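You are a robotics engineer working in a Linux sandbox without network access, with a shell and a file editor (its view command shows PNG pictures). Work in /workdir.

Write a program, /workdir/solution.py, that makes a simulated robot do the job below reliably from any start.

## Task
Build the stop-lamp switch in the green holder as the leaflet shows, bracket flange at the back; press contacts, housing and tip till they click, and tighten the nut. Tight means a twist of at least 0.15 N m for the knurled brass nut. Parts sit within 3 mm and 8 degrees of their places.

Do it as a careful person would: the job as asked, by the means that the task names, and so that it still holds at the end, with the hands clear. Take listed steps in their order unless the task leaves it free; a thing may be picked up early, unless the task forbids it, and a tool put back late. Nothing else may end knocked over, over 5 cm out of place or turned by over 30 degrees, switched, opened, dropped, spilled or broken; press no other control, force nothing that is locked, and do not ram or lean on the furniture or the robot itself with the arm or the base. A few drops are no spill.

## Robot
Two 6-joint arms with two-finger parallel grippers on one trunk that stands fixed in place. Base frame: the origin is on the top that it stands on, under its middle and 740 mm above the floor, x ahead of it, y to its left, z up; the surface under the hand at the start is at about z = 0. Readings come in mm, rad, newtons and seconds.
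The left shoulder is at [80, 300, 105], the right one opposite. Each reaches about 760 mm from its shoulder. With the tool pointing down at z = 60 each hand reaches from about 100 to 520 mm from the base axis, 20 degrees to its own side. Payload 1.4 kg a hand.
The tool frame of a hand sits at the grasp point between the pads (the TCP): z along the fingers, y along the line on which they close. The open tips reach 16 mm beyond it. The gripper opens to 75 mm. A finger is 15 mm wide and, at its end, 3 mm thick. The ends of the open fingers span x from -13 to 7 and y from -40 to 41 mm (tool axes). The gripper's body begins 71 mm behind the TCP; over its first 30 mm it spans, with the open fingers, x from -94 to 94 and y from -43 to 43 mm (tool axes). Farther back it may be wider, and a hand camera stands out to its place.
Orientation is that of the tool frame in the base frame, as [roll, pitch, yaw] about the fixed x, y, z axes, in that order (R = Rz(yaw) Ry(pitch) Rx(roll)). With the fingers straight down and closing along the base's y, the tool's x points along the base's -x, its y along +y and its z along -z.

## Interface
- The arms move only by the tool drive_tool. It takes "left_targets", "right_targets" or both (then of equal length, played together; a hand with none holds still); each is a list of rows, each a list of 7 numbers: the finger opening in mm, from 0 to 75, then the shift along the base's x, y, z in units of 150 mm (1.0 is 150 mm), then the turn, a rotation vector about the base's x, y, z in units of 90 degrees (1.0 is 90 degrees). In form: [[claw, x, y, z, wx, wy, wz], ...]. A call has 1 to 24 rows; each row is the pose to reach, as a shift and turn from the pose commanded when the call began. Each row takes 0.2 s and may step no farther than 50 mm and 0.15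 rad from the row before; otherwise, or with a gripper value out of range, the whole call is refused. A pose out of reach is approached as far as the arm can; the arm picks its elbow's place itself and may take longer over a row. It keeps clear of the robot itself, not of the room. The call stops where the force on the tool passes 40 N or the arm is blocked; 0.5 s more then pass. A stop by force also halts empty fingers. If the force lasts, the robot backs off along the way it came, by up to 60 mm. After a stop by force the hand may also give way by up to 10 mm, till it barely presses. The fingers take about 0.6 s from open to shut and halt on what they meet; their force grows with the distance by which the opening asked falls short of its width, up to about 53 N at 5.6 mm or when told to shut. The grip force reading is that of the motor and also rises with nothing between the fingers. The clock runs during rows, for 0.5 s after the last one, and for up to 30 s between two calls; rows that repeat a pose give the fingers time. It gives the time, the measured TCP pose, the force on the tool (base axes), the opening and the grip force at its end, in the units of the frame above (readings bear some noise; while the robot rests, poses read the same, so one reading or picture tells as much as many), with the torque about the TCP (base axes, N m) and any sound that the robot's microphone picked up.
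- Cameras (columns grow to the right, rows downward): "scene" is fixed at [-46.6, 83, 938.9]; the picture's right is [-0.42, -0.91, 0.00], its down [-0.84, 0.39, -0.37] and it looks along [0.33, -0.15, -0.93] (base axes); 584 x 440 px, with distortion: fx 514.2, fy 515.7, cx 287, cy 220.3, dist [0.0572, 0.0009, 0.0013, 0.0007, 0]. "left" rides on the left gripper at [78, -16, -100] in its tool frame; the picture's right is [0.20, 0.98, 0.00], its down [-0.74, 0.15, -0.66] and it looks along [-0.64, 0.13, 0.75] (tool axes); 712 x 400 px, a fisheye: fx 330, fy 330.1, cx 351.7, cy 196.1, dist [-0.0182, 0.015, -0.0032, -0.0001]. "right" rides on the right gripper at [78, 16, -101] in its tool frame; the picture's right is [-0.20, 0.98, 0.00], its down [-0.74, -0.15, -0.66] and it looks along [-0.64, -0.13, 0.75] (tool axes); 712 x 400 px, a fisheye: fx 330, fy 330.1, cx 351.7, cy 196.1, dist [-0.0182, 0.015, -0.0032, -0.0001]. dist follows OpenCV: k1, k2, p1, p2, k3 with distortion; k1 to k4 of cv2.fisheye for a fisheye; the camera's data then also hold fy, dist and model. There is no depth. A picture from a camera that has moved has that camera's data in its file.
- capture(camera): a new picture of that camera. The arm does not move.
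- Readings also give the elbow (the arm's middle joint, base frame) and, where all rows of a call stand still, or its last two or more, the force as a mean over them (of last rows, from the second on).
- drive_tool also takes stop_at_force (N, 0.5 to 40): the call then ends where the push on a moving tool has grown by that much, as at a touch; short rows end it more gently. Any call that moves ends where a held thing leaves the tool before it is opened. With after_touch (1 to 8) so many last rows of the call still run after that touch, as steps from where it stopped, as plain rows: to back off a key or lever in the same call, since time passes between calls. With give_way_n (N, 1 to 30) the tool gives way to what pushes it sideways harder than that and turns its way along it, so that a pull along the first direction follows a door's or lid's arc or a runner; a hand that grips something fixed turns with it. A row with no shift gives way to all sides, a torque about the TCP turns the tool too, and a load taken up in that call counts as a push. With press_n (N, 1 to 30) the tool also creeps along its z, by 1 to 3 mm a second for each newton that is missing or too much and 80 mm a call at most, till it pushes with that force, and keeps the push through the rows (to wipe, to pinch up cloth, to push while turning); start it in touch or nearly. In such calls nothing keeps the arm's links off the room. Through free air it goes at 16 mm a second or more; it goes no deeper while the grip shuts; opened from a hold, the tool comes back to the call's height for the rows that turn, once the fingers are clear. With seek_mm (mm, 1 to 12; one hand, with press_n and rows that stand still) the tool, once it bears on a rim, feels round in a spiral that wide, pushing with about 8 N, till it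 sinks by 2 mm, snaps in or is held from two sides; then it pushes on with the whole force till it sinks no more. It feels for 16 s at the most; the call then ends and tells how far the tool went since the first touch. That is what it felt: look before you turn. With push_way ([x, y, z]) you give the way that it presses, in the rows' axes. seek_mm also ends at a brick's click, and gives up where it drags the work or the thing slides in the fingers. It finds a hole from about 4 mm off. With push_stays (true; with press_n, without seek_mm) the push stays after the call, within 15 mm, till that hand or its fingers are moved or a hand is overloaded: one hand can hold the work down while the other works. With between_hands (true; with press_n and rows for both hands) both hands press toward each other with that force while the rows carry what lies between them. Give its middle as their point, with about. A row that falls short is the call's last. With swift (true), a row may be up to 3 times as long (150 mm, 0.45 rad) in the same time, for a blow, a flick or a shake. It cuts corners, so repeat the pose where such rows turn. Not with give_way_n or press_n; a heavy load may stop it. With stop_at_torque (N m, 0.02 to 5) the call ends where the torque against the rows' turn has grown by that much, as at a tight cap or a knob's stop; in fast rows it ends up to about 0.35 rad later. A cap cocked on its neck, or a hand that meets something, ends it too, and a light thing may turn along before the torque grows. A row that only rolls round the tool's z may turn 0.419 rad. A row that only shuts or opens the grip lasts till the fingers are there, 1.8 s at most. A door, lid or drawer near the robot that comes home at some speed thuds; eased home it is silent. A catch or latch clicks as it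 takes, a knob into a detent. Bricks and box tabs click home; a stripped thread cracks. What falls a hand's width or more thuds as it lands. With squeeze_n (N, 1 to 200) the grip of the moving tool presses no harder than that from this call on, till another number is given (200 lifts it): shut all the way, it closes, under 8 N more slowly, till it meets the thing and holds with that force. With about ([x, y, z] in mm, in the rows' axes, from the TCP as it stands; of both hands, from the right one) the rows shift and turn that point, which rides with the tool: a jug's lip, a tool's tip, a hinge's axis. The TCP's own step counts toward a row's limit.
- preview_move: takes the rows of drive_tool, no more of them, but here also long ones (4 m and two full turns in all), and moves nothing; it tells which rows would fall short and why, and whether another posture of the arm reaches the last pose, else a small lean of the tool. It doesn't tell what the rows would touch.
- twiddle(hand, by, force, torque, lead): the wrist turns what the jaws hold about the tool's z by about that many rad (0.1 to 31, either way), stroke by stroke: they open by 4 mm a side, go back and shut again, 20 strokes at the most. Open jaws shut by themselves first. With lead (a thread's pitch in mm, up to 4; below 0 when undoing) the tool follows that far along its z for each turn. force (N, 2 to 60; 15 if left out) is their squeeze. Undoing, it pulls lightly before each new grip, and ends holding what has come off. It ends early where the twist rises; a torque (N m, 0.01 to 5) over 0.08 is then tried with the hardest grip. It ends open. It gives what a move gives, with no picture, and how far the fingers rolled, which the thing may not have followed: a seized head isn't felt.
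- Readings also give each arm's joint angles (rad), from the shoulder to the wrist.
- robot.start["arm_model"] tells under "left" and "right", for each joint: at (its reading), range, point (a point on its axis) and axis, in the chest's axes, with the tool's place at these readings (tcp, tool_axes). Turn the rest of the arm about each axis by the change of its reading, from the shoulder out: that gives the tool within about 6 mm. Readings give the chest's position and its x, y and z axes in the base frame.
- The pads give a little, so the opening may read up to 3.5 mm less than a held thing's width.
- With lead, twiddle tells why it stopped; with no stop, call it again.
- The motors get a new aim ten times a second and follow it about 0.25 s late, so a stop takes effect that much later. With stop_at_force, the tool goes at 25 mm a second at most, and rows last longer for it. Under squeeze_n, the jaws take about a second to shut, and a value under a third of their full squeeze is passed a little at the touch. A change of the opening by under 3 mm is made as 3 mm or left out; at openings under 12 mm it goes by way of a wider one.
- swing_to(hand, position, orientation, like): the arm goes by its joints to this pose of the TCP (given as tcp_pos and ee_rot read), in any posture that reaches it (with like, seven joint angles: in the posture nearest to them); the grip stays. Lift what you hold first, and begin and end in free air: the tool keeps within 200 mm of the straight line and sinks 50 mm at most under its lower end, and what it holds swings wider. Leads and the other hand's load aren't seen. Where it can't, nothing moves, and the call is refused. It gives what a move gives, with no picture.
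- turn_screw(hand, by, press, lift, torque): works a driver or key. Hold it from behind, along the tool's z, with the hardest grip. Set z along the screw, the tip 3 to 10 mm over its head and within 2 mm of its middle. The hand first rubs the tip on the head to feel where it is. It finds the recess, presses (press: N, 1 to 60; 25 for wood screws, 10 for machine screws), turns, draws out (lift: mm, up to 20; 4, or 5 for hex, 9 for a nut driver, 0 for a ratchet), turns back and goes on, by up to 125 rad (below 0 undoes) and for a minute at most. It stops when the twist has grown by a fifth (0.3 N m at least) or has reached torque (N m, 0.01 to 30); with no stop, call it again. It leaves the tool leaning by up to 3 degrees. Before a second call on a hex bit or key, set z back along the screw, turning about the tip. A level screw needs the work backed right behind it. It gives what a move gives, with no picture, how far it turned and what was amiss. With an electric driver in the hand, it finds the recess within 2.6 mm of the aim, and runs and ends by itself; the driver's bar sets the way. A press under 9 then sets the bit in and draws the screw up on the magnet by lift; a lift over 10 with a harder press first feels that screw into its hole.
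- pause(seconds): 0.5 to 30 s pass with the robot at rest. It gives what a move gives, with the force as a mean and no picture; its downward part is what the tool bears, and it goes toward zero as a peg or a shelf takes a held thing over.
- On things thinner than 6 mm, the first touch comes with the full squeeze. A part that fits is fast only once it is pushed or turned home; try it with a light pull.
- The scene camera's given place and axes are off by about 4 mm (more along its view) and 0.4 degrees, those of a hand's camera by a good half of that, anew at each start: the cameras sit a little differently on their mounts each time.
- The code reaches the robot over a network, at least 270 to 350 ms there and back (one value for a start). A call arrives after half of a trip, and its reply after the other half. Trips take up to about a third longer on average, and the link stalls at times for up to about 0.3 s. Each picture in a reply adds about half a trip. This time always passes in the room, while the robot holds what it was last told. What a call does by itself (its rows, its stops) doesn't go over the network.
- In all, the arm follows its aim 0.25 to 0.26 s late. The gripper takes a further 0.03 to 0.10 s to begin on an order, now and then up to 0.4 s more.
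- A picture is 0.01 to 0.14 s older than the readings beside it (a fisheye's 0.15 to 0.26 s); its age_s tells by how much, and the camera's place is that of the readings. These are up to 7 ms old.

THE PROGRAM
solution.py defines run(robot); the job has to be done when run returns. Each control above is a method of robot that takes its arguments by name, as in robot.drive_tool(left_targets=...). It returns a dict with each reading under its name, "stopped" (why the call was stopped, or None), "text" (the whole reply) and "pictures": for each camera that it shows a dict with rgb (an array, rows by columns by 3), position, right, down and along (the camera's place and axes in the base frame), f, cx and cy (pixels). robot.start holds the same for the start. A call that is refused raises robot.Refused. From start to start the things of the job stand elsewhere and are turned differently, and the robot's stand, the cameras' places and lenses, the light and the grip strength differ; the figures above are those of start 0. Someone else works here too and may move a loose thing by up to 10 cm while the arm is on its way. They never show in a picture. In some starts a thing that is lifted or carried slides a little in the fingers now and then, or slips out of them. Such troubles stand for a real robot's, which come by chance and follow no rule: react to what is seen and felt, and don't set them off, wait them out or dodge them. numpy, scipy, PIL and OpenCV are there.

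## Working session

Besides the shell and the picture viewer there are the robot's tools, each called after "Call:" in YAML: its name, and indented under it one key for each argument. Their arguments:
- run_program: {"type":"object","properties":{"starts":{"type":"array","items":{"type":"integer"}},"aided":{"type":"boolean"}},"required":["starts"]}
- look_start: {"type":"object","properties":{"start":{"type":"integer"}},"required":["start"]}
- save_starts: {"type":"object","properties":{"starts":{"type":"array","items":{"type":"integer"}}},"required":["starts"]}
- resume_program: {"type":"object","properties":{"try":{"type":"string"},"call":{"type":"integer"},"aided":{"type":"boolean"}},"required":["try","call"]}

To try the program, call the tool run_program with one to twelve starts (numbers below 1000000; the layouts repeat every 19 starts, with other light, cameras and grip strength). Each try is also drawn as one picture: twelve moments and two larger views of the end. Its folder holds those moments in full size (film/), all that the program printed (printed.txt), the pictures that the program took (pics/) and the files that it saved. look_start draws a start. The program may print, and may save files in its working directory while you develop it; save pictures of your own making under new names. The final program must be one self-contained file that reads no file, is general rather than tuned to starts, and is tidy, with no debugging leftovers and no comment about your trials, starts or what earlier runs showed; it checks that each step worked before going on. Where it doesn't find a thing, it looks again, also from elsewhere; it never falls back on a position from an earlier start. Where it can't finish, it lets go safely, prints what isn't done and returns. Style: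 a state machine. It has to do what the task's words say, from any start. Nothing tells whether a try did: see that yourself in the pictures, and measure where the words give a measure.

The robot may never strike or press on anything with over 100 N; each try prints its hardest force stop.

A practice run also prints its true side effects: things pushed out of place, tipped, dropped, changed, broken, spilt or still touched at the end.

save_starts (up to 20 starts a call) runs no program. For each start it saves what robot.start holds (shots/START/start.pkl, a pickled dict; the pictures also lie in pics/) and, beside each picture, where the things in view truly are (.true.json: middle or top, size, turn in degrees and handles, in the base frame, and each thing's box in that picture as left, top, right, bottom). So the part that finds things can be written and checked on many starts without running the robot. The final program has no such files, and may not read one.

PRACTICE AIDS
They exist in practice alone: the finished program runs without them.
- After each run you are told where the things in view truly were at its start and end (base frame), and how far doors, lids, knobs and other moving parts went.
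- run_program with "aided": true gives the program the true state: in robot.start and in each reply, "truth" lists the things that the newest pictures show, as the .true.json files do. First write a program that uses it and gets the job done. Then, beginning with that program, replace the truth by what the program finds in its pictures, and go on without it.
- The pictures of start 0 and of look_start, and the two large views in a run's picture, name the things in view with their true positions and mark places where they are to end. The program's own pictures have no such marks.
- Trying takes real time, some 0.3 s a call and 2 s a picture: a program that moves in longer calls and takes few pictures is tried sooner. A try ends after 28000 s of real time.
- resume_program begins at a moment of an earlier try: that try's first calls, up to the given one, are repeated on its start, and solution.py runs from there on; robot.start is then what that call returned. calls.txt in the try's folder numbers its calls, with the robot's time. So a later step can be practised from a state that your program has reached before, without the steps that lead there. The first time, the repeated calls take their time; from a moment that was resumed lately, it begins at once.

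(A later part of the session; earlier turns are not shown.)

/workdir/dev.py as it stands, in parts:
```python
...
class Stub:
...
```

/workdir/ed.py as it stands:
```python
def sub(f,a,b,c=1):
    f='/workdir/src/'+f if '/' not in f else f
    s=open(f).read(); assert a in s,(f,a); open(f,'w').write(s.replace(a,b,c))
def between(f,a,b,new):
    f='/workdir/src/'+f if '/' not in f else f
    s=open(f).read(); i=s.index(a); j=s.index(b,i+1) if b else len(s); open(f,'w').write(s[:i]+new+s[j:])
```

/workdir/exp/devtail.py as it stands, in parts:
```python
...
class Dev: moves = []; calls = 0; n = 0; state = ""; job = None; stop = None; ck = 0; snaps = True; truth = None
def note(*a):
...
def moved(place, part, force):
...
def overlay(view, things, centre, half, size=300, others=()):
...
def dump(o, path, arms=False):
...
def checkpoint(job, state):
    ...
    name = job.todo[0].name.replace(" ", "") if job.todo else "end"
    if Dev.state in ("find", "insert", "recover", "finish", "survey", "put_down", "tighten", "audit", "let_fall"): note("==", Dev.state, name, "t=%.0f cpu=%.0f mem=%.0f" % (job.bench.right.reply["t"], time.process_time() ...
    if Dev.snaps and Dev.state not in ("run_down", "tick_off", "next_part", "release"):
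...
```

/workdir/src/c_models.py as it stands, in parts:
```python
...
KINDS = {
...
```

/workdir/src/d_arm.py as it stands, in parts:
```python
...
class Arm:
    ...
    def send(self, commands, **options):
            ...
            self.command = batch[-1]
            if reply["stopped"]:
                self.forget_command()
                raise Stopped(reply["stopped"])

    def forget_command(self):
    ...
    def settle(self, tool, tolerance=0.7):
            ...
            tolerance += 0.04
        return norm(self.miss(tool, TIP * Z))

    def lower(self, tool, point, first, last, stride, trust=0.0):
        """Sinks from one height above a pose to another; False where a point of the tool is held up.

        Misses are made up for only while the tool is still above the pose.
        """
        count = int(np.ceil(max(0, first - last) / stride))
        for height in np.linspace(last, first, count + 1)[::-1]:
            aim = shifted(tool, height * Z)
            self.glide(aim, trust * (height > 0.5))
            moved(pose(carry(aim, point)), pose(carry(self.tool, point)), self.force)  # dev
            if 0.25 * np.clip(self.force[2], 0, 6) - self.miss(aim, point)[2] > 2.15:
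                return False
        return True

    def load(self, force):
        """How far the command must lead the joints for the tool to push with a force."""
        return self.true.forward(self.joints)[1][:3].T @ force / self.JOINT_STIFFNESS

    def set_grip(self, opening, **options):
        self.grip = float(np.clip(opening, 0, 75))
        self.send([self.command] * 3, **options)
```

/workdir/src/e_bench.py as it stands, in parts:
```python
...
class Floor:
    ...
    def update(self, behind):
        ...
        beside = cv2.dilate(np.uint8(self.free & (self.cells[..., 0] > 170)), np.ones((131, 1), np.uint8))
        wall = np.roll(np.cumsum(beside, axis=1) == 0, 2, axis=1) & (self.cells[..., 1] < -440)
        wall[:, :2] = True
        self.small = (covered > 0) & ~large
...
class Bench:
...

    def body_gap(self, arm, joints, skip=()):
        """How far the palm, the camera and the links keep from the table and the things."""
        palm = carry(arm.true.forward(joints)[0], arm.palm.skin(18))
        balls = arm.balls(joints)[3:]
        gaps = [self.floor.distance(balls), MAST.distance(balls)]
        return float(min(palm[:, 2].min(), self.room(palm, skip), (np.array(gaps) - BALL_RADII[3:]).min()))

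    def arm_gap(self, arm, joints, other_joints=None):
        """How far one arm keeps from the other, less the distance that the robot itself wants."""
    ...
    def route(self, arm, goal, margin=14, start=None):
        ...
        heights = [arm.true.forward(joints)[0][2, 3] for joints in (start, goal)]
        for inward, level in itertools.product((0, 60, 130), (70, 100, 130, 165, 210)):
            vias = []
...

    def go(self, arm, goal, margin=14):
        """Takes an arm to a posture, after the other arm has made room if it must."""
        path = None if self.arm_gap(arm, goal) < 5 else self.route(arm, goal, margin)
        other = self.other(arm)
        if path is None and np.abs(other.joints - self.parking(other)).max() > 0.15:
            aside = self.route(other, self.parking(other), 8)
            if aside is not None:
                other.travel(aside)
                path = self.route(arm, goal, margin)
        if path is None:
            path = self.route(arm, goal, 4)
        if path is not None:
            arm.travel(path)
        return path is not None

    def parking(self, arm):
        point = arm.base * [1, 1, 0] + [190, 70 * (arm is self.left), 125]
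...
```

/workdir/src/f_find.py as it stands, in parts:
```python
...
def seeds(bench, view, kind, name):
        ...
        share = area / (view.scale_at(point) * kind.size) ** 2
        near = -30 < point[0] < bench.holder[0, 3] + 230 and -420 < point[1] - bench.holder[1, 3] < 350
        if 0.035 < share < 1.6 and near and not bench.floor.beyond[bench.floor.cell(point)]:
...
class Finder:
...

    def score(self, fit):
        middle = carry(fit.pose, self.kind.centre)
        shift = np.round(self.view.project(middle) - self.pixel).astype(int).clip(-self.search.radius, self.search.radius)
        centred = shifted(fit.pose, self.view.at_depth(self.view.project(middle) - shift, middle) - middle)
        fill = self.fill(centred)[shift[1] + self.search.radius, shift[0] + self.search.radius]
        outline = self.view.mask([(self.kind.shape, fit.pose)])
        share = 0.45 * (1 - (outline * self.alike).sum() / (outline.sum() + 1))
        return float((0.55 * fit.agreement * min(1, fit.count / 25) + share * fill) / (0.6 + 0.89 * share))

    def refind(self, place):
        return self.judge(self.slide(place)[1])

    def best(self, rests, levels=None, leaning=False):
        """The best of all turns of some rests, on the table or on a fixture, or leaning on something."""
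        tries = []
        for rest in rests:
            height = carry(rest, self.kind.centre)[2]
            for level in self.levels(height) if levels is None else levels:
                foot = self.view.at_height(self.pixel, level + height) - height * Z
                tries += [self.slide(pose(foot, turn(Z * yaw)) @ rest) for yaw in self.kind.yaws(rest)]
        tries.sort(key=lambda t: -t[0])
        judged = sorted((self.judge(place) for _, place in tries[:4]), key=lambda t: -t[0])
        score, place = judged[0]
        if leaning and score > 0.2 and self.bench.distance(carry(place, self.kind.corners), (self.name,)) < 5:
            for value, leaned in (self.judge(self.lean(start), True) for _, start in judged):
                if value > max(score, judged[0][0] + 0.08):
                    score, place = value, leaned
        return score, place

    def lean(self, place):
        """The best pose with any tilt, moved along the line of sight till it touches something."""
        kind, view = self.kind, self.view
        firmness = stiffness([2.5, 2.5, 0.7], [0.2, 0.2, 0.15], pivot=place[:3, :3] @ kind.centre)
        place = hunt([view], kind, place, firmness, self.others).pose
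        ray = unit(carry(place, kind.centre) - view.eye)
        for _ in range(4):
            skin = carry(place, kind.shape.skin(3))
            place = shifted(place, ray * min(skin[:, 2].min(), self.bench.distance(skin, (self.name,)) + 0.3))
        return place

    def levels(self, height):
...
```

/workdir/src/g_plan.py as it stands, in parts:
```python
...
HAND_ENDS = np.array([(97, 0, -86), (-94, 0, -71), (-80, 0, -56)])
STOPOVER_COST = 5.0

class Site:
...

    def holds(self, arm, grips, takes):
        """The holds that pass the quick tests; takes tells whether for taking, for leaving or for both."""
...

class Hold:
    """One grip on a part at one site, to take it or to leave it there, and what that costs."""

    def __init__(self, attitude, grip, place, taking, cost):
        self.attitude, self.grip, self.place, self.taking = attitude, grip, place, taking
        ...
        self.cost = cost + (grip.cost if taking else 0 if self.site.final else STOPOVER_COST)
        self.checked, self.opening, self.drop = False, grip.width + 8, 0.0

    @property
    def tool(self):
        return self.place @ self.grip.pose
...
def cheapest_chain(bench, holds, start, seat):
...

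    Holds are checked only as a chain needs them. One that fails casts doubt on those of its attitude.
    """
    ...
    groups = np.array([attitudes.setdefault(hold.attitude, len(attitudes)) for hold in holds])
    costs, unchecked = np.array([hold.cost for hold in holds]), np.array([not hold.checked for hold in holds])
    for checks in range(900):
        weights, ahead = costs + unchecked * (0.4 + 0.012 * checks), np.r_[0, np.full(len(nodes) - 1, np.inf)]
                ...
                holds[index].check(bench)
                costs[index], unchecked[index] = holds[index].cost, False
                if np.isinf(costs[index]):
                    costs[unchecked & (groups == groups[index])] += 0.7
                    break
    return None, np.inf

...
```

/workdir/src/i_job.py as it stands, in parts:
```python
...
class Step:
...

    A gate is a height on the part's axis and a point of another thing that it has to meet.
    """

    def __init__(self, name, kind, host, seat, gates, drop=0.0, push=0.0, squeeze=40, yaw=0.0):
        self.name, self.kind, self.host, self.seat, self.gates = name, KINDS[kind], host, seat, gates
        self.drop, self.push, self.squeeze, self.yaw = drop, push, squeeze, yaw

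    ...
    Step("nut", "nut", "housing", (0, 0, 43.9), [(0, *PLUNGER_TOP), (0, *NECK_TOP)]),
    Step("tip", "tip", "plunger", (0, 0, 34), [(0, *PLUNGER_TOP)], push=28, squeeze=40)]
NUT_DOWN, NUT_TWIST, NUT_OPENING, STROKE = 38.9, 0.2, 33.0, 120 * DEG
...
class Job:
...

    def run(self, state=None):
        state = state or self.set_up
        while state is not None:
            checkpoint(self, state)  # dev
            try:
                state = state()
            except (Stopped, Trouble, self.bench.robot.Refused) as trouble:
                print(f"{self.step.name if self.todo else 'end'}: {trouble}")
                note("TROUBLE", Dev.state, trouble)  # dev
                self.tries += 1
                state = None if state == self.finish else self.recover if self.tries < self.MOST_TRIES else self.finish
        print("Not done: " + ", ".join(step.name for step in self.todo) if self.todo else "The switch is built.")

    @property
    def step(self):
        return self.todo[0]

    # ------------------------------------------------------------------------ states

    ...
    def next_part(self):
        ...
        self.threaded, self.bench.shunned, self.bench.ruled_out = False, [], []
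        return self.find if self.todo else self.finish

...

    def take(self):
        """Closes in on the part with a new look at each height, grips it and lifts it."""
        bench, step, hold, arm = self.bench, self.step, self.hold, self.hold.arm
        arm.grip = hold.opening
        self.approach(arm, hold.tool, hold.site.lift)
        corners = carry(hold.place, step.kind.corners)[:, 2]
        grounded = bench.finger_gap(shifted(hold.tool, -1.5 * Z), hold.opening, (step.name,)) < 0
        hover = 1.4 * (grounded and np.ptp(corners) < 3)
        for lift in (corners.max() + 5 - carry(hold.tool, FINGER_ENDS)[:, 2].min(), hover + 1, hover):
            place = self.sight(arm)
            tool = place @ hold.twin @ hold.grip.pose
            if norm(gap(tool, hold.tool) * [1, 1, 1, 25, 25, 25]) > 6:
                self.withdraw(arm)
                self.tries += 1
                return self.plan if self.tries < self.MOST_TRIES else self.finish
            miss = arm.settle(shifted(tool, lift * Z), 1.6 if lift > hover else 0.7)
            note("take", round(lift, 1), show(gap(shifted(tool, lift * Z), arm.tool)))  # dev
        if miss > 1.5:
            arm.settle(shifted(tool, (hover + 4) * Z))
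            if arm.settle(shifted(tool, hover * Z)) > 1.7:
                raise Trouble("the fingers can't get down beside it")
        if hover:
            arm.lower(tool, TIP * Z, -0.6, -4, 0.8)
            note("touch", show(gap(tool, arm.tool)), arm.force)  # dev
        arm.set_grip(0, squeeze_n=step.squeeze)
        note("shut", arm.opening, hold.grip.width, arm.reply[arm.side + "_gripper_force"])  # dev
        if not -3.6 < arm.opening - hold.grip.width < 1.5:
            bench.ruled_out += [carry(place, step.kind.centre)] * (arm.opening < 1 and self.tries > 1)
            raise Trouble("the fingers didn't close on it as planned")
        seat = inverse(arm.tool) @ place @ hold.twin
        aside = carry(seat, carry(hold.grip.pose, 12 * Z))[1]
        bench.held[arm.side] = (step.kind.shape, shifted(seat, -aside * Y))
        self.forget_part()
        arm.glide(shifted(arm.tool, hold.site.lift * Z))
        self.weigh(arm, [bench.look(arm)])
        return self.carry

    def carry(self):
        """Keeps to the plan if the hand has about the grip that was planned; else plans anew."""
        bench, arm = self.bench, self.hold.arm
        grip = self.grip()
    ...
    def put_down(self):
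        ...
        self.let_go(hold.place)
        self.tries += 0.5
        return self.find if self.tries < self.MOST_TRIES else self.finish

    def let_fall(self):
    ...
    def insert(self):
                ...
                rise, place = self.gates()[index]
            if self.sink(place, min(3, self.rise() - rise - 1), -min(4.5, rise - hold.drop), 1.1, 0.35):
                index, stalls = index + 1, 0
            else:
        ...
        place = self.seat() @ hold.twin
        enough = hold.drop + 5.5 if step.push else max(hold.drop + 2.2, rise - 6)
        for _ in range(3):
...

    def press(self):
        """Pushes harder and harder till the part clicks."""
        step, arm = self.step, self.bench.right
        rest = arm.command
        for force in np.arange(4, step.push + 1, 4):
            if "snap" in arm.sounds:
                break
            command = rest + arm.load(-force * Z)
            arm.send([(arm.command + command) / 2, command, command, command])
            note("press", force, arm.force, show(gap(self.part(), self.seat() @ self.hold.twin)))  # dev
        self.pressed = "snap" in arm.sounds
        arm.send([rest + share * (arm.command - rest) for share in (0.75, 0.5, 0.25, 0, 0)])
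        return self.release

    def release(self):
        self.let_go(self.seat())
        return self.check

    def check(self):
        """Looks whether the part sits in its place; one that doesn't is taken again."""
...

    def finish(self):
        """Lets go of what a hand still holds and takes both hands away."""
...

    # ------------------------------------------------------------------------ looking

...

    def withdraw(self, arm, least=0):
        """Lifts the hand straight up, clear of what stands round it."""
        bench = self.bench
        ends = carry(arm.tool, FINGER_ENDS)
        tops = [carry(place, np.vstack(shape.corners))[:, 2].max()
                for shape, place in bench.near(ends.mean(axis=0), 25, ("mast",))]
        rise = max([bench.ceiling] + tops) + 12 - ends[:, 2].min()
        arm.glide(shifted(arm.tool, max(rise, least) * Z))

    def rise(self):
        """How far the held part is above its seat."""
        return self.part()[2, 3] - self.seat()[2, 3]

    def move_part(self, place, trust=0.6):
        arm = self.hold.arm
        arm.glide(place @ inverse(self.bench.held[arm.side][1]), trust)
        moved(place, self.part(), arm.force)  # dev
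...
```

```bash
cd /workdir && cat > p.py <<'EOF'
from ed import *
# ---- arm
sub('d_arm.py','''            if reply["stopped"]:
                self.forget_command()
                raise Stopped(reply["stopped"])
''','''            amiss = reply["stopped"] or next((key for key in reply if "out of reach" in key or "leant" in key), None)
            if amiss:
                self.forget_command()
                raise Stopped(amiss)
''')
sub('d_arm.py','''        return norm(self.miss(tool, TIP * Z))
''','''        return self.miss(tool, TIP * Z)
''')
between('d_arm.py','    def lower(self','    def set_grip','''    def lower(self, tool, point, first, last, stride, trust=0.0):
        """Sinks from one height above a pose to another; False where a point of the tool is held up.

        Misses are made up for only while the tool is still above the pose.
        """
        count, lag = int(np.ceil(max(0, first - last) / stride)), 0.0
        for height in np.linspace(last, first, count + 1)[::-1]:
            aim = shifted(tool, height * Z)
            self.glide(nudged(aim, self.yielding(min(0, 0.5 - lag))), trust * (height > 0.5))
            moved(pose(carry(aim, point)), pose(carry(self.tool, point)), self.force)  # dev
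            lag = -self.miss(aim, point)[2]
            if lag + 0.25 * np.clip(self.force[2], 0, 6) > 2.15:
                return False
        return True

    def draw(self, rise):
        """Pulls the tool straight up in short steps, for a thing that sits in a slot."""
        start, height, lag = self.tool, 0.0, 0.0
        for _ in range(9):
            aim = shifted(start, (height + min(12, 6 + 0.5 * lag)) * Z)
            self.glide(nudged(aim, self.yielding(lag + 1.5)), 0.0)
            moved(aim, self.tool, self.force)  # dev
            height, lag = self.tool[2, 3] - start[2, 3], max(0, aim[2, 3] - self.tool[2, 3])
            if height > rise:
                return
        raise Stopped("it doesn't come out")

    def load(self, force):
        """How far the command must lead the joints for the tool to push with a force."""
        return self.true.forward(self.joints)[1][:3].T @ force / self.JOINT_STIFFNESS

    def yielding(self, lag):
        """How far aside the aim has to lie for a tool that lags below it to pull straight up."""
        give = self.true.forward(self.joints)[1] @ self.load(Z)
        return give * [1, 1, 0, 1, 1, 1] * lag / give[2]

''')
# ---- bench
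sub('e_bench.py','== 0, 2, axis=1)','== 0, 5, axis=1)')
sub('e_bench.py','''        wall[:, :2] = True''','''        wall[:, :5] = True''')
between('e_bench.py','    def body_gap','    def arm_gap','''    def body_gap(self, arm, joints, skip=()):
        """How far the palm, the camera and the links keep from the table, the things and the upper arm."""
        palm, balls = carry(arm.true.forward(joints)[0], arm.palm.skin(18)), arm.balls(joints)
        links = np.array([self.floor.distance(balls[3:]), MAST.distance(balls[3:])]) - BALL_RADII[3:]
        own = cdist(palm, balls[:5]) - BALL_RADII[:5] - 6
        return float(min(palm[:, 2].min(), self.room(palm, skip), links.min(), own.min()))

''')
sub('e_bench.py','(70, 100, 130, 165, 210)','(70, 85, 100, 130, 165, 210)')
between('e_bench.py','    def go(self','    def parking','''    def go(self, arm, goal, margin=14):
        """Takes an arm to a posture, after the other arm has made room if it must."""
        path = None if self.arm_gap(arm, goal) < 5 else self.route(arm, goal, margin)
        other = self.other(arm)
        if path is None and np.abs(other.joints - self.parking(other)).max() > 0.15:
            aside = self.route(other, self.parking(other), 8) or self.route(other, self.parking(other), 2)
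            if aside is not None:
                other.travel(aside)
                path = self.route(arm, goal, margin)
        if path is None and self.arm_gap(arm, goal) >= 0:
            path = self.route(arm, goal, 4)
        if path is not None:
            arm.travel(path)
        return path is not None

''')
# ---- planner
between('g_plan.py','    def holds(self','class Hold','''    def holds(self, bench, arm, grips, takes):
        """The holds that pass the quick tests; takes tells whether for taking, for leaving or for both."""
        poses = np.array([grip.pose for grip in grips])
        widths = np.array([grip.width for grip in grips])
        result = []
        for place in self.kind.variants(self.place):
            tools, rooms = place @ poses, {}
            ends = (tools[:, 2, :3] @ FINGER_ENDS.T).min(axis=1) + tools[:, 2, 3]
            ends = ends - np.abs(tools[:, 2, 1]) * (widths / 2 + 2) + self.drop
            hand = (tools[:, 2, :3] @ HAND_ENDS.T).min(axis=1) + tools[:, 2, 3]
            upright = np.flatnonzero((tools[:, 2, 2] < -0.48) & (np.abs(tools[:, 2, 1]) < 0.5)
                                     & (ends > -0.3) & (hand > self.margin))
            for index, doubt in zip(upright, self.crowding(bench, tools[upright], widths[upright])):
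                tool = tools[index]
                attitude = (self, arm, *tool[:3, :2].round(2).ravel())
                if attitude not in rooms:
                    rooms[attitude] = min(arm.true.room(arm.true.guess(shifted(tool, lift * Z)) - arm.true.errors[:6])
                                          for lift in (0, self.lift))
                if rooms[attitude] > 0.01:
                    lean = np.arccos(min(1, -tool[2, 2])) / (25 * DEG)
                    cost = self.lean_cost * lean ** 2 + 6 * max(0, 0.16 - rooms[attitude]) + 2 * abs(tool[2, 1])
                    result += [Hold(attitude, grips[index], place, taking, cost, doubt) for taking in takes]
        return result

    def crowding(self, bench, tools, widths):
        """A quick guess of what the things round the site add to the cost of each pose of the tool."""
        marks = np.array([(x, side * y, z) for x, y, z in FINGER_MARKS for side in (-1, 1)])
        local = marks + np.sign(marks * Y) * (widths[:, None, None] / 2 + 3)
        points = local @ tools[:, :3, :3].transpose(0, 2, 1) + tools[:, None, :3, 3] + (4 + self.drop) * Z
        gaps = np.full(len(tools), 8.0)
        for shape, place in bench.near(self.place[:3, 3], self.kind.size / 2 + 40, (self.name,)):
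            apart = shape.distance(carry(inverse(place), points.reshape(-1, 3)))
            gaps = np.minimum(gaps, apart.reshape(-1, len(marks)).min(axis=1))
        return 0.6 * (4 - gaps).clip(0) + 4 * (gaps < -1)


''')
sub('g_plan.py','STOPOVER_COST = 5.0','FINGER_MARKS = [(6, 3, TIP), (1, 3, TIP), (-4.4, 3, TIP), (6, 4.5, 4), (-13, 3.5, 7), (-22, 4, -2), (6, 6.5, -10)]\nSTOPOVER_COST = 5.0')
sub('g_plan.py','def __init__(self, attitude, grip, place, taking, cost):','def __init__(self, attitude, grip, place, taking, cost, doubt):')
sub('g_plan.py','self.checked, self.opening, self.drop = False, grip.width + 8, 0.0','self.doubt, self.checked, self.opening, self.drop = doubt, False, grip.width + 8, 0.0')
sub('g_plan.py','''    costs, unchecked = np.array([hold.cost for hold in holds]), np.array([not hold.checked for hold in holds])
''','''    unchecked = np.array([not hold.checked for hold in holds])
    costs = np.array([hold.cost + hold.doubt * (not hold.checked) for hold in holds])
''')
sub('g_plan.py','''                costs[index], unchecked[index] = holds[index].cost, False
                if np.isinf(costs[index]):
                    costs[unchecked & (groups == groups[index])] += 0.7
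                    break
''','''                surprise = holds[index].cost - costs[index]
                costs[index], unchecked[index] = holds[index].cost, False
                costs[unchecked & (groups == groups[index])] += np.clip(0.3 * surprise, 0, 0.7)
                if np.isinf(surprise):
                    break
''')
sub('g_plan.py','One that fails casts doubt on those of its attitude.','One that disappoints casts doubt on those of its attitude.')
s=open('src/g_plan.py').read()
import re
s=re.sub(r'\.holds\((bench\.right|hand|arm),',r'.holds(bench, \1,',s); open('src/g_plan.py','w').write(s)
# ---- job
sub('i_job.py','''    A gate is a height on the part's axis and a point of another thing that it has to meet.
''','''    A gate is a height on the part's axis and a point of another thing that it has to meet.
    It is passed once the part has gone on by the entry.
''')
sub('i_job.py','squeeze=40, yaw=0.0):','squeeze=40, yaw=0.0, entry=3.0):')
sub('i_job.py','self.drop, self.push, self.squeeze, self.yaw = drop, push, squeeze, yaw','self.drop, self.push, self.squeeze, self.yaw, self.entry = drop, push, squeeze, yaw, entry')
sub('i_job.py','push=28, squeeze=40)]','push=28, entry=1.0)]')
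between('i_job.py','    def run(self, state','    @property\n    def step','''    def run(self, state=None):
        state = state or self.set_up
        while state is not None:
            checkpoint(self, state)  # dev
            try:
                state = state()
            except Exception as trouble:
                print(f"{self.step.name if self.todo else 'end'}: {trouble}")
                note("TROUBLE", Dev.state, trouble if isinstance(trouble, (Stopped, Trouble)) else traceback.format_exc())  # dev
                state = None if state == self.park else self.park if state == self.give_up else self.again(self.recover)
        print("Not done: " + ", ".join(step.name for step in self.todo) if self.todo else "The switch is built.")

    def again(self, state, share=1.0):
        """The state in which to try once more, as long as the step has tries left."""
        self.tries += share
        return state if self.tries < self.MOST_TRIES else self.give_up

''')
sub('i_job.py','return self.find if self.todo else self.finish','return self.find if self.todo else self.park')
between('i_job.py','    def take(self)','    def carry(self)','''    def take(self):
        """Closes in on the part with a new look at each height, grips it and lifts it."""
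        bench, step, hold, arm = self.bench, self.step, self.hold, self.hold.arm
        arm.grip = hold.opening
        self.approach(arm, hold.tool, hold.site.lift)
        heights = carry(hold.place, step.kind.corners)[:, 2]
        gaps = {lift: bench.finger_gap(shifted(hold.tool, lift * Z), hold.opening, (step.name,))
                for lift in (-1.5, *range(6, 34, 3))}
        hover = 1.4 * (gaps[-1.5] < 0 and np.ptp(heights) < 3)
        narrows = max([0] + [lift + 2 for lift, apart in gaps.items() if apart < 4.5 and lift > 0])
        above = max(narrows, heights.max() + 5 - carry(hold.tool, FINGER_ENDS)[:, 2].min())
        for lift in (above, hover + 1, hover):
            place = self.sight(arm)
            tool = place @ hold.twin @ hold.grip.pose
            if norm(gap(tool, hold.tool) * [1, 1, 1, 25, 25, 25]) > 6:
                self.withdraw(arm)
                return self.again(self.plan)
            if lift == hover + 1 and narrows:
                arm.settle(shifted(tool, above * Z), 0.8)
                if not arm.lower(tool, TIP * Z, above - 3, lift + 2, 3, 0.35):
                    raise Trouble("a finger meets something beside it")
            miss = arm.settle(shifted(tool, lift * Z), 1.6 if lift > hover else 0.7)
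            note("take", round(lift, 1), show(gap(shifted(tool, lift * Z), arm.tool)))  # dev
            if miss[2] < -3:
                raise Trouble("the fingers can't get down beside it")
        if norm(miss) > 1.5:
            arm.settle(shifted(tool, (hover + 4) * Z))
            miss = arm.settle(shifted(tool, hover * Z))
            if miss[2] < -1.5 or norm(miss) > 3:
                raise Trouble("the fingers can't get down beside it")
        if hover:
            arm.lower(tool, TIP * Z, -0.6, -4, 0.8)
            note("touch", show(gap(tool, arm.tool)), arm.force)  # dev
        return self.grasp

    def grasp(self):
        """Shuts the fingers on the part, lifts it and looks how it sits."""
        bench, step, hold, arm = self.bench, self.step, self.hold, self.hold.arm
        place, width = bench.things[step.name][1] @ hold.twin, hold.grip.width
        arm.set_grip(0, squeeze_n=step.squeeze)
        note("shut", arm.opening, width, arm.reply[arm.side + "_gripper_force"])  # dev
        centre = carry(place, step.kind.centre)
        if not min(width - 3.6, 0.8 * width) < arm.opening < width + 1.5:
            bench.ruled_out += [centre] * (arm.opening < 1 and self.tries > 1)
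            raise Trouble("the fingers didn't close on it as planned")
        seat = inverse(arm.tool) @ place
        aside = carry(seat, carry(hold.grip.pose, 12 * Z))[1]
        bench.held[arm.side] = (step.kind.shape, shifted(seat, -aside * Y))
        self.forget_part()
        top = shifted(arm.tool, hold.site.lift * Z)
        sunk = bench.support(centre) - carry(place, step.kind.corners)[:, 2].min()
        if sunk > 3:
            arm.draw(sunk)
        arm.glide(top)
        self.weigh(arm, [bench.look(arm)])
        return self.carry

''')
sub('i_job.py','''        """Closes in on the part with a new look at each height, grips it and lifts it."""''','''        """Brings the open fingers round the part, with a new look at each height."""''')
sub('i_job.py','''        self.tries += 0.5
        return self.find if self.tries < self.MOST_TRIES else self.finish
''','''        return self.again(self.find, 0.5)
''')
sub('i_job.py','''        self.tries += 1
        return self.find if self.tries < self.MOST_TRIES else self.finish
''','''        return self.again(self.find)
''')
sub('i_job.py','''            self.tries += 0.5
            return self.carry if self.tries < self.MOST_TRIES else self.finish
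''','''            return self.again(self.carry, 0.5)
''')
sub('i_job.py','''            if self.sink(place, min(3, self.rise() - rise - 1), -min(4.5, rise - hold.drop), 1.1, 0.35):
''','''            depth = min(step.entry + 1.5, rise - hold.drop)
            if self.sink(place, min(3, self.rise() - rise - 1), -depth, 1.1, 0.35) or self.rise() < rise - step.entry:
''')
sub('i_job.py','enough = hold.drop + 5.5 if step.push','enough = 6.3 if step.push')
between('i_job.py','    def press(self)','    def release','''    def press(self):
        """Pushes harder and harder, following the part as it gives, till it clicks."""
        step, arm = self.step, self.bench.right
        rest, start, joints = arm.command, arm.tool, arm.joints
        for force in np.arange(4, step.push + 1, 4):
            if "snap" in arm.sounds:
                break
            advance = np.clip(start[2, 3] - arm.tool[2, 3] - 1, 0, 9)
            command = rest + arm.true.solve(shifted(start, -advance * Z), joints) - joints + arm.load(-force * Z)
            arm.send([(arm.command + command) / 2, command, command, command])
            note("press", force, arm.force, show(gap(self.part(), self.seat() @ self.hold.twin)))  # dev
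        self.pressed = "snap" in arm.sounds
        rest = rest + arm.true.solve(shifted(start, min(0, arm.tool[2, 3] - start[2, 3] + 1) * Z), joints) - joints
        arm.send([rest + share * (arm.command - rest) for share in (0.75, 0.5, 0.25, 0, 0)])
        if not self.pressed and self.rise() > 0.7:
            raise Trouble("it doesn't click")
        return self.release

''')
between('i_job.py','    def finish(self)','    # ------------------------------------------------------------------------ looking','''    def give_up(self):
        """Lets go of what a hand still holds."""
        if self.hold and self.hold.arm.side in self.bench.held:
            self.withdraw(self.hold.arm)
            self.let_fall()
        return self.park

    def park(self):
        """Takes both hands away."""
        bench = self.bench
        for arm in (bench.left, bench.right):
            if self.surveyed:
                self.withdraw(arm)
                bench.go(arm, bench.parking(arm))
        return None

''')
between('i_job.py','    def withdraw(self','    def rise','''    def withdraw(self, arm, least=0):
        """Lifts the hand straight up, clear of what stands round it."""
        bench = self.bench
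        ends = carry(arm.tool, FINGER_ENDS)
        if arm.side in bench.held:
            shape, seat = bench.held[arm.side]
            ends = np.vstack([ends, carry(arm.tool @ seat, shape.skin(3))])
        tops = [carry(place, np.vstack(shape.corners))[:, 2].max()
                for shape, place in bench.near(ends.mean(axis=0), 25, ("mast",))]
        rise = max(least, max([bench.ceiling] + tops) + 12 - ends[:, 2].min())
        top = shifted(arm.tool, rise * Z)
        if arm.side in bench.held and bench.distance(ends) < 1.5:
            arm.draw(min(rise, 14))
        arm.glide(top)

''')
EOF
python3 p.py && sed -i 's/"finish", "survey"/"give_up", "park", "survey"/' exp/devtail.py && grep -n "settle(\|self.finish" src/*.py | cut -c1-150
```

```text
src/d_arm.py:325:    def settle(self, tool, tolerance=0.7):
src/i_job.py:167:                arm.settle(shifted(tool, above * Z), 0.8)
src/i_job.py:170:            miss = arm.settle(shifted(tool, lift * Z), 1.6 if lift > hover else 0.7)
src/i_job.py:175:            arm.settle(shifted(tool, (hover + 4) * Z))
src/i_job.py:176:            miss = arm.settle(shifted(tool, hover * Z))
src/i_job.py:330:        arm.settle(shifted(self.nut_tool(0), 11 * Z), 1.3)
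src/i_job.py:567:        arm.settle(self.nut_tool(0), 1.3)
```

```bash
cd /workdir && cat > p.py <<'EOF'
from ed import *
sub('d_arm.py','stride, trust=0.0):\n        """Sinks','stride, trust=0.0, slack=2.15):\n        """Sinks')
sub('d_arm.py','0, 6) > 2.15:','0, 6) > slack:')
sub('d_arm.py','''for a thing that sits in a slot."""''','''for a thing in a slot; False if that holds it back."""''')
sub('d_arm.py','''                return
        raise Stopped("it doesn't come out")
''','''                return True
        self.glide(self.tool)
        return False
''')
sub('i_job.py','lift + 2, 3, 0.35):','lift + 2, 3, 0.35, slack=3.2):')
sub('i_job.py','''        if sunk > 3:
            arm.draw(sunk)
''','''        if sunk > 3 and not arm.draw(sunk):
            raise Trouble("it doesn't come out")
''')
sub('i_job.py','''clear of what stands round it."""''','''clear of what stands round it; False if what it holds is stuck."""''')
sub('i_job.py','''        if arm.side in bench.held and bench.distance(ends) < 1.5:
            arm.draw(min(rise, 14))
        arm.glide(top)
''','''        if arm.side in bench.held and bench.distance(ends) < 1.5 and not arm.draw(min(rise, 14)):
            return False
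        arm.glide(top)
        return True
''')
sub('i_job.py','''            self.withdraw(arm)
            self.jams += 1
            if self.jams > 1:
                self.goal = None
            return self.carry
''','''            if self.withdraw(arm):
                self.jams += 1
                self.goal = self.goal if self.jams < 2 else None
                return self.carry
            if self.hold.site.final and self.rise() < 2:
                return self.release
''')
EOF
python3 p.py; cp -r src bak/src_07; ls runs/024_start28/snap | grep -i "find" | head -40; grep -n "locate spring\|inspect\|locate bracket" runs/024_start28/log.txt | cut -c1-190 | head -50
```

```text
0094_base_find.jpg
0094_base_find.pkl
0098_base_find.jpg
0098_base_find.pkl
0102_base_find.jpg
0102_base_find.pkl
0108_base_find.jpg
0108_base_find.pkl
0191_rightcontact_find.jpg
0191_rightcontact_find.pkl
0288_spring_find.jpg
0288_spring_find.pkl
0296_spring_find.jpg
0296_spring_find.pkl
0300_spring_find.jpg
0300_spring_find.pkl
0306_spring_find.jpg
0306_spring_find.pkl
0310_spring_find.jpg
0310_spring_find.pkl
0316_spring_find.jpg
0316_spring_find.pkl
0322_spring_find.jpg
0322_spring_find.pkl
0334_spring_find.jpg
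0334_spring_find.pkl
0340_spring_find.jpg
0340_spring_find.pkl
0344_spring_find.jpg
0344_spring_find.pkl
0350_spring_find.jpg
0350_spring_find.pkl
0356_spring_find.jpg
0356_spring_find.pkl
0360_spring_find.jpg
0360_spring_find.pkl
0368_spring_find.jpg
0368_spring_find.pkl
0380_spring_find.jpg
0380_spring_find.pkl
23:[68] locate bracket 5 [(np.float64(0.46), '<-21.6 -125.0 7.8 t34 y90>'), (np.float64(0.42), '<-9.8 -107.4 7.8 t34 y-148>'), (np.float64(0.4), '<-20.4 -122.3 7.8 t34 y88>')]
26:[68] locate spring 108 [(0.78, '<-338.4 -266.0 -0.2 t0 y-0>'), (np.float64(0.71), '<6.6 208.6 -0.2 t0 y-0>'), (np.float64(0.68), '<6.6 208.6 -0.2 t0 y-0>')]
43:[94] inspect base 0.4 <80.7 299.9 12.3 t71 y-160>
44:[98] inspect base 0.5 <-11.7 308.2 23.6 t144 y89>
46:[102] inspect base 0.45 <-83.7 302.3 28.0 t180 y98>
49:[108] inspect base 0.8 <-73.9 248.9 0.0 t0 y124>
86:[191] inspect right contact 0.83 <-55.1 138.6 5.9 t0 y0>
142:[285] locate spring 8 [(0.49, '<-24.1 -363.7 4.0 t90 y90>'), (0.47, '<-62.1 -364.1 4.0 t90 y93>'), (0.42, '<-97.0 -363.6 4.0 t90 y89>')]
143:[285] inspect spring 0.0 False
144:[285] inspect spring 0.0 False
151:[288] inspect spring 0.27 <-106.5 -361.0 4.0 t90 y90>
157:[290] locate spring 3 [(0.35, '<-207.9 -361.1 4.0 t90 y92>'), (0.34, '<-80.8 -157.5 4.0 t90 y-174>'), (0.29, '<-122.9 -145.1 4.0 t90 y-143>')]
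158:[292] locate spring 4 [(0.6, '<27.6 -51.1 4.0 t90 y-112>'), (0.44, '<201.4 -166.3 4.0 t90 y105>'), (0.29, '<-30.6 -360.4 4.0 t90 y89>')]
159:[296] inspect spring 0.12 <26.3 -48.9 4.0 t90 y-171>
161:[300] inspect spring 0.2 <214.3 -179.1 4.0 t90 y-113>
162:[302] locate spring 4 [(0.54, '<1.6 -21.5 12.0 t90 y90>'), (0.51, '<-54.9 72.4 8.9 t90 y84>'), (0.35, '<-8.8 -47.0 4.0 t90 y100>')]
163:[306] inspect spring 0.17 <0.3 -27.5 4.0 t90 y109>
164:[310] inspect spring 0.57 <-55.1 75.0 18.6 t88 y78>
165:[312] locate spring 7 [(0.47, '<-24.3 -32.2 27.0 t90 y90>'), (0.42, '<-61.1 71.5 8.9 t90 y89>'), (0.4, '<-40.5 -31.6 12.0 t90 y171>')]
166:[316] inspect spring 0.08 <-4.8 -20.7 4.0 t90 y-111>
168:[318] locate spring 12 [(0.82, '<-358.1 -272.4 4.0 t90 y-176>'), (0.68, '<-273.0 -317.4 4.0 t90 y85>'), (0.54, '<-20.7 -22.3 12.0 t90 y89>')]
169:[318] inspect spring 0.0 False
170:[318] inspect spring 0.0 False
171:[322] inspect spring 0.33 <-20.7 -24.5 17.8 t90 y89>
177:[330] locate spring 4 [(0.46, '<-26.4 -19.6 12.0 t90 y-179>'), (0.34, '<165.7 -71.2 4.0 t90 y-174>'), (0.31, '<-19.9 -25.7 27.0 t90 y-173>')]
178:[334] inspect spring 0.43 <-31.2 -15.4 12.0 t90 y91>
179:[336] locate spring 14 [(0.61, '<-25.7 -109.7 4.0 t90 y-138>'), (0.45, '<-62.3 331.0 4.0 t90 y129>'), (0.4, '<30.8 331.8 4.0 t90 y132>')]
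180:[340] inspect spring 0.37 <-33.8 -108.8 8.9 t90 y146>
182:[344] inspect spring 0.02 <-51.8 316.3 4.0 t90 y-141>
183:[346] locate spring 3 [(0.42, '<-54.7 79.3 8.9 t90 y97>'), (0.27, '<165.7 -69.0 4.0 t90 y-174>'), (0.06, '<-58.9 108.4 4.0 t90 y-151>')]
184:[350] inspect spring 0.35 <-67.1 78.4 25.3 t90 y178>
185:[352] locate spring 17 [(0.62, '<6.6 203.4 -0.2 t0 y-0>'), (0.6, '<-63.6 -161.4 8.9 t90 y97>'), (0.58, '<-18.8 2.0 12.0 t90 y180>')]
186:[352] inspect spring 0.0 False
187:[356] inspect spring -0.0 <-41.0 -161.5 4.0 t90 y-111>
188:[360] inspect spring 0.09 <-30.5 16.7 4.0 t90 y79>
189:[362] locate spring 7 [(0.44, '<-297.3 37.3 4.0 t90 y127>'), (0.37, '<-32.7 2.1 4.0 t90 y-173>'), (0.34, '<159.3 -6.0 4.0 t90 y-178>')]
190:[362] inspect spring 0.0 False
192:[364] locate spring 9 [(0.62, '<-65.3 -167.3 8.9 t90 y119>'), (0.53, '<-22.8 -103.2 8.9 t90 y-118>'), (0.51, '<-77.8 73.5 8.9 t90 y-180>')]
193:[368] inspect spring 0.54 <-76.7 74.4 8.9 t90 y178>
194:[370] locate spring 6 [(0.39, '<-99.8 -364.5 4.0 t90 y96>'), (0.37, '<-148.9 -119.8 4.0 t90 y88>'), (0.34, '<-79.5 -158.9 4.0 t90 y-173>')]
195:[372] locate spring 5 [(0.27, '<-161.0 -360.8 4.0 t90 y86>'), (0.23, '<-56.7 -179.9 8.9 t90 y-131>'), (0.23, '<97.9 -150.9 4.0 t90 y-122>')]
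196:[374] locate spring 4 [(0.39, '<203.5 -165.1 -0.2 t0 y-0>'), (0.33, '<9.8 -359.9 4.0 t90 y91>'), (0.27, '<-38.8 -360.4 4.0 t90 y91>')]
197:[376] locate spring 4 [(0.49, '<-14.6 -21.5 12.0 t90 y90>'), (0.45, '<-55.2 72.0 8.9 t90 y89>'), (0.36, '<-17.1 -47.0 4.0 t90 y97>')]
198:[380] inspect spring 0.11 <-8.6 -20.0 4.0 t90 y-111>
204:[388] locate spring 6 [(0.5, '<-25.4 -26.2 27.0 t90 y180>'), (0.45, '<-307.7 33.4 4.0 t90 y110>'), (0.35, '<159.4 11.6 4.0 t90 y-166>')]
205:[392] inspect spring 0.43 <-26.4 -18.6 12.0 t90 y-179>
206:[392] inspect spring 0.0 False
207:[394] locate spring 11 [(0.59, '<-29.4 -1.1 4.0 t90 y-180>'), (0.57, '<-35.7 -95.1 4.7 t0 y-0>'), (0.54, '<-65.6 -163.9 8.9 t90 y118>')]
208:[398] inspect spring 0.22 <-29.1 4.6 4.0 t90 y178>
209:[402] inspect spring 0.38 <-27.1 -111.1 4.0 t90 y158>
```

```bash
cd /workdir && sed -n 26,105p src/b_vision.py
```

```text
    return {name: np.uint8(255 * image) for name, image in maps.items()}


@functools.lru_cache(maxsize=4)
def smoothed(view):
    return cv2.GaussianBlur(view.rgb.astype(np.float32), (0, 0), 0.6)


class View:
    """One picture with its lens, its camera's pose and the things that may hide others."""

    def __init__(self, picture):
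        self.rgb = np.ascontiguousarray(picture["rgb"])
        self.focal = np.array([picture["f"], picture.get("fy", picture["f"])])
        self.middle = np.array([picture["cx"], picture["cy"]])
        self.dist = np.asarray(picture.get("dist", np.zeros(5)), float)
        self.fisheye = picture.get("model") == "fisheye"
        axes = np.array([picture[key] for key in ("right", "down", "along")], float).T
        self.pose = pose(picture["position"], Rotation.from_matrix(axes).as_matrix())
        dark = (smoothed(self).max(axis=2) < 14).astype(np.uint8)
        rows, columns = np.indices(dark.shape)
        outer = np.hypot(columns - self.middle[0], rows - self.middle[1]) > 0.95 * self.focal[0]
        self.blind = cv2.dilate(dark * outer, np.ones((9, 9), np.uint8))
        self.hand, self.other_hands = [], []
        self.arm, self.joints, self.registered = None, None, False
        self.tints = tint_maps(smoothed(self))

    def tint(self, name):
        return self.tints[name] / np.float32(255)

    @property
    def eye(self):
        return self.pose[:3, 3]

    def project(self, points):
        local = (np.asarray(points, float) - self.eye) @ self.pose[:3, :3]
        x, y, z = local[..., 0], local[..., 1], local[..., 2]
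        k = self.dist
        if self.fisheye:
            radius = np.hypot(x, y) + 1e-9
            angle = np.arctan2(radius, z).clip(None, 1.6)
            s = angle * angle
            gain = angle * (1 + s * (k[0] + s * (k[1] + s * (k[2] + s * k[3])))) / radius
            a, b = gain * x, gain * y
        else:
            x, y = x / np.maximum(z, 1), y / np.maximum(z, 1)
            s = x * x + y * y
            gain = 1 + s * (k[0] + s * (k[1] + s * k[4]))
            a = x * gain + 2 * k[2] * x * y + k[3] * (s + 2 * x * x)
            b = y * gain + k[2] * (s + 2 * y * y) + 2 * k[3] * x * y
        return np.stack([a, b], axis=-1) * self.focal + self.middle

    def ray(self, pixel):
        lens = np.array([[self.focal[0], 0, self.middle[0]], [0, self.focal[1], self.middle[1]],
                         [0, 0, 1]])
        pixels = np.asarray(pixel, float).reshape(-1, 1, 2)
        undo = cv2.fisheye.undistortPoints if self.fisheye else cv2.undistortPoints
        flat = undo(pixels, lens, self.dist).reshape(-1, 2)
        rays = unit(np.c_[flat, np.ones(len(flat))]) @ self.pose[:3, :3].T
        return rays.reshape(np.shape(pixel)[:-1] + (3,))

    def at_height(self, pixel, height):
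        ray = self.ray(pixel)
        return self.eye + ray * ((height - self.eye[2]) / ray[..., 2:])

    def at_depth(self, pixel, point):
        return self.eye + self.ray(pixel) * norm(point - self.eye)

    def shows(self, pixels, margin=4):
        rows, columns = self.blind.shape
        inside = ((pixels > margin) & (pixels < [columns - 1 - margin, rows - 1 - margin])).all(-1)
        cells = np.where(inside[..., None], pixels, 0).round().astype(int)
        return inside & (self.blind[cells[..., 1], cells[..., 0]] == 0)

    def hidden(self, points, others, grow=0.8):
        """Which points the hands or the other things cover."""
        result = np.zeros(len(points), bool)
        for shape, place in self.hands() + list(others):
            back = inverse(place)
            result |= shape.hides(carry(back, points), carry(back, self.eye), grow)
```

```bash
cd /workdir && cat > ft1.py <<'EOF'
"""finder test set: single-view candidates on the survey pictures. ft1.py k (0/1)"""
from dev import *
import dev
dev.note=lambda *a: None
runs=sorted(glob.glob('runs/02[14]_start*'))[int(sys.argv[1])::2]
os.makedirs('ft',exist_ok=True)
for r in runs:
    cks=glob.glob(r+'/ck/*_survey.pkl')
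    if not cks: continue
    job=load(cks[0],Stub())['job']; b=job.bench; views=job.views; t=time.time()
    job.survey()
    out=[]
    for name in ('spring','plunger','washer','base'):
        kind=KINDS[name]
        for i,v in enumerate(views):
            if i%3==(0 if name=='spring' else 1) or (name=='spring' and i>=14):
                for s,p in candidates(b,[v],kind,name,kind.rests):
                    if s>0.3: out.append((name,i,s,p))
    dump(dict(job=job,views=views,out=out),'ft/'+r.split('/')[1]+'.pkl',True)
    print(r,len(out),'%.0fs'%(time.time()-t),flush=True)
EOF
(OMP_NUM_THREADS=1 timeout 560 python3 ft1.py 0 > ft0.log 2>&1 &) ; OMP_NUM_THREADS=1 timeout 560 python3 ft1.py 1 > ft1.log 2>&1; cat ft0.log ft1.log
```

```text
runs/021_start20 188 81s
runs/021_start22 177 72s
runs/021_start24 202 90s
runs/024_start26 183 80s
runs/024_start28 167 67s
runs/021_start21 164 71s
runs/021_start23 162 77s
runs/021_start25 167 74s
runs/024_start27 181 75s
runs/024_start29 162 65s
runs/024_start31 150 64s
```

```bash
cd /workdir && cat > ft2.py <<'EOF'
"""re-score the finder test set"""
from dev import *
import dev
dev.note=lambda *a: None
def true_points(n):
    T={}
    for f in glob.glob(f'/workdir/shots/{n%19}/pics/*.true.json'):
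        for t in json.load(open(f))['things']: T[t['name']]=np.array(t.get('centre',t.get('middle',t.get('top'))),float)
    return T
R=[]
for f in sorted(glob.glob('ft/*.pkl'))[slice(*eval(sys.argv[1])) if len(sys.argv)>1 else slice(None)]:
    d=load(f,Stub()); b=d['job'].bench; n=int(f.split('start')[1][:-4]); T=true_points(n)
    hold=[v for k,v in T.items() if 'holder' in k][0]
    for name,i,s,p in d['out']:
        kind=KINDS[name]; v=d['views'][i]; c=carry(p,kind.centre)
        tp=[x for k,x in T.items() if name in k and 'rack' not in k and 'stand' not in k][0]
        ok=norm((c-b.holder[:3,3]-(tp-[hold[0],hold[1],0]))[:2])<(12 if name!='plunger' else 22)
        F=Finder(b,v,kind,name,c,3); fit=fit_thing([v],kind.shape,p,stiffness(0.01,0.0001),F.others,(1.6,))
        R.append((name,ok,s,F.score(fit)*(c[0]>10),f,i,p))
pickle.dump(R,open('ft_res.pk','wb'))
for name in ('spring','plunger','washer','base'):
    for ok in (1,0):
        for k in (2,3):
            S=np.array([r[k] for r in R if r[0]==name and r[1]==ok])
            print(name,'true ' if ok else 'false','old' if k==2 else 'new',np.histogram(S,[-1,.3,.42,.5,.6,.7,.8,2])[0])
EOF
python3 - <<'EOF'
import json,glob
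for f in glob.glob('/workdir/shots/9/pics/*scene*.true.json'):
    for t in json.load(open(f))['things']: print({k:v for k,v in t.items() if k in('name','centre','middle','top','tilt')})
EOF
```

```text
{'name': 'white terminal base', 'centre': [243.0, 171.0, 14.0], 'tilt': 0}
{'name': 'steel spring', 'centre': [325.0, 124.0, 7.0], 'tilt': 0}
{'name': 'yellow slider', 'centre': [177.0, 44.0, 8.0], 'tilt': 0}
{'name': 'black plunger', 'centre': [331.0, -12.0, 20.0], 'tilt': 0}
{'name': 'pedal bracket', 'centre': [285.0, -192.0, 17.0], 'tilt': 17}
{'name': 'steel washer', 'centre': [263.0, -247.0, 18.0], 'tilt': 0}
{'name': 'brass contact', 'centre': [263.0, 97.0, 20.0], 'tilt': 0}
{'name': 'blue switch housing', 'centre': [159.0, -251.0, 26.0], 'tilt': 0}
{'name': 'knurled brass nut', 'centre': [416.0, -218.0, 5.0], 'tilt': 0}
{'name': 'red rubber tip', 'centre': [346.0, 70.0, 6.0], 'tilt': 0}
{'name': 'fifth switch plunger', 'centre': [405.0, 286.0, 31.0]}
{'name': 'white door switch', 'centre': [402.0, 287.0, 8.0], 'tilt': 43}
{'name': 'sixth switch plunger', 'centre': [406.0, 225.0, 31.0]}
{'name': 'third switch plunger', 'centre': [325.0, 286.0, 31.0]}
{'name': 'white door switch', 'centre': [402.0, 224.0, 8.0], 'tilt': 43}
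{'name': 'white door switch', 'centre': [322.0, 287.0, 8.0], 'tilt': 43}
```

```bash
cd /workdir && cat > p.py <<'EOF'
from ed import *
between('f_find.py','    def score(self, fit)','    def refind','''    def score(self, fit):
        middle = carry(fit.pose, self.kind.centre)
        shift = np.round(self.view.project(middle) - self.pixel).astype(int).clip(-self.search.radius, self.search.radius)
        centred = shifted(fit.pose, self.view.at_depth(self.view.project(middle) - shift, middle) - middle)
        fill = self.fill(centred)[shift[1] + self.search.radius, shift[0] + self.search.radius]
        outline = self.view.mask([(self.kind.shape, fit.pose)])
        share = 0.45 * (1 - (outline * self.alike).sum() / (outline.sum() + 1))
        score = (0.55 * self.own_edges(fit.pose) + share * fill) / (0.6 + 0.89 * share)
        return float(score * min(1, 0.3 + self.setting(outline)))

    def own_edges(self, place):
        """The share of a pose's edges that the picture shows, other than those of known things."""
        view = self.view
        points, tangents = view.seen_edges(self.kind.shape, place, self.others)
        if len(points) < 4:
            return 0.0
        pixels, normals, _ = view.outline(place, points, tangents)
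        offsets, contrast = view.find_edges(pixels, normals, 1.6)
        shown = ((contrast - 3) / 9).clip(0, 1) * (np.abs(offsets) < 0.8)
        known, across = self.known_edges
        apart = pixels[:, None] - known
        beside = (np.abs((apart * across).sum(axis=2)) < 1.3) & (np.linalg.norm(apart, axis=2) < 3.5)
        explained = (beside & (np.abs(normals @ across.T) > 0.95)).any(axis=1)
        return shown[~explained].sum() / max(25, len(points) - 0.5 * explained.sum())

    @functools.cached_property
    def known_edges(self):
        """Pixels and normals of the edges of the things round about."""
        found = [(np.zeros((0, 2)),) * 2]
        for thing in self.others:
            points, tangents = self.view.seen_edges(*thing, [other for other in self.others if other[1] is not thing[1]])
            found += [self.view.outline(thing[1], points, tangents)[:2]] if len(points) else []
        return [np.vstack(column) for column in zip(*found)]

    def setting(self, outline):
        """How much of what lies round an outline is table, or known things."""
        view = self.view
        ring = cv2.dilate(outline, np.ones((15, 15), np.uint8)) > cv2.dilate(outline, np.ones((5, 5), np.uint8))
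        known = cv2.dilate(view.mask(self.others + view.hands()), np.ones((5, 5), np.uint8)) | view.blind
        return np.maximum(view.tint("table"), known)[ring].sum() / (ring.sum() + 1)

''')
sub('f_find.py','near = -30 < point[0]','near = 10 < point[0]')
EOF
python3 p.py; time python3 ft2.py
```

```text
Traceback (most recent call last):
  File "/workdir/ft2.py", line 13, in <module>
    hold=[v for k,v in T.items() if 'holder' in k][0]
         ~~~~~~~~~~~~~~~~~~~~~~~~~~~~~~~~~~~~~~~~~^^^
IndexError: list index out of range

real	0m2.521s
user	0m2.378s
sys	0m0.182s
```

```bash
cd /workdir && sed -i 's/    hold=\[v for k.*/    hold=(270 if n%19 in (6,17) else 320,-180 if n%19==12 else -80)/; s/tp=\[x for k,x in T.items() if name in k and .*/tp=[x for k,x in T.items() if name in k and "switch" not in k][0]/' ft2.py && time python3 ft2.py
```

```text
Traceback (most recent call last):
  File "/workdir/ft2.py", line 16, in <module>
    tp=[x for k,x in T.items() if name in k and "switch" not in k][0]
       ~~~~~~~~~~~~~~~~~~~~~~~~~~~~~~~~~~~~~~~~~~~~~~~~~~~~~~~~~~~^^^
IndexError: list index out of range

real	0m41.851s
user	0m43.514s
sys	0m0.234s
```

```bash
cd /workdir && python3 - <<'EOF'
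s=open('ft2.py').read()
s=s.replace('''        tp=[x for k,x in T.items() if name in k and "switch" not in k][0]
''','''        tp=[x for k,x in T.items() if name in k and "switch" not in k]
        if not tp: continue
        tp=tp[0]
''')
open('ft2.py','w').write(s)
EOF
time python3 ft2.py
```

```text
spring true  old [ 0  0  0 24 37  4  0]
spring true  new [ 0  0  0 26 35  4  0]
spring false old [  0 486 338 206  38   6   1]
spring false new [569 342  99  54   8   3   0]
plunger true  old [ 0  3  1  0 17 28  3]
plunger true  new [ 2  1  1  0 16 29  3]
plunger false old [  0 224  70  41   8   4   0]
plunger false new [247  88   9   2   1   0   0]
washer true  old [0 0 0 1 5 4 0]
washer true  new [0 0 0 1 4 5 0]
washer false old [  0 164  72  40   8   1   0]
washer false new [168  56  36  22   3   0   0]
base true  old [ 0  0  0  2  2  8 45]
base true  new [ 0  0  0  2  2  7 46]
base false old [ 0 22 38 34  2  0  0]
base false new [24  7 30 33  2  0  0]
real	0m53.221s
user	0m55.037s
sys	0m0.241s
```

```bash
cd /workdir && cat > ft3.py <<'EOF'
from dev import *
R=pickle.load(open('ft_res.pk','rb')); name=sys.argv[1]
F=sorted([r for r in R if r[0]==name and not r[1]],key=lambda r:-r[3])[:int(sys.argv[2]):int(sys.argv[3])]+sorted([r for r in R if r[0]==name and r[1]],key=lambda r:r[3])[:60:10]
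cache={};ims=[]
for n,ok,s,s2,f,i,p in F:
    if f not in cache: cache[f]=load(f,Stub())
    d=cache[f];v=d['views'][i];k=KINDS[n];c=carry(p,k.centre)
    im=overlay(v,[(k.shape,p)],c,1.1*k.size*v.scale_at(c),110)
    cv2.putText(im,'%.2f%s %.1f'%(s2,'T'*ok,v.scale_at(c)),(2,12),0,.4,(0,255,255),1);ims.append(im)
while len(ims)%12: ims.append(ims[0]*0)
cv2.imwrite('v/a.png',np.vstack([np.hstack(ims[i:i+12]) for i in range(0,len(ims),12)]))
EOF
python3 ft3.py spring 60 2
```

```text
(no output)
```

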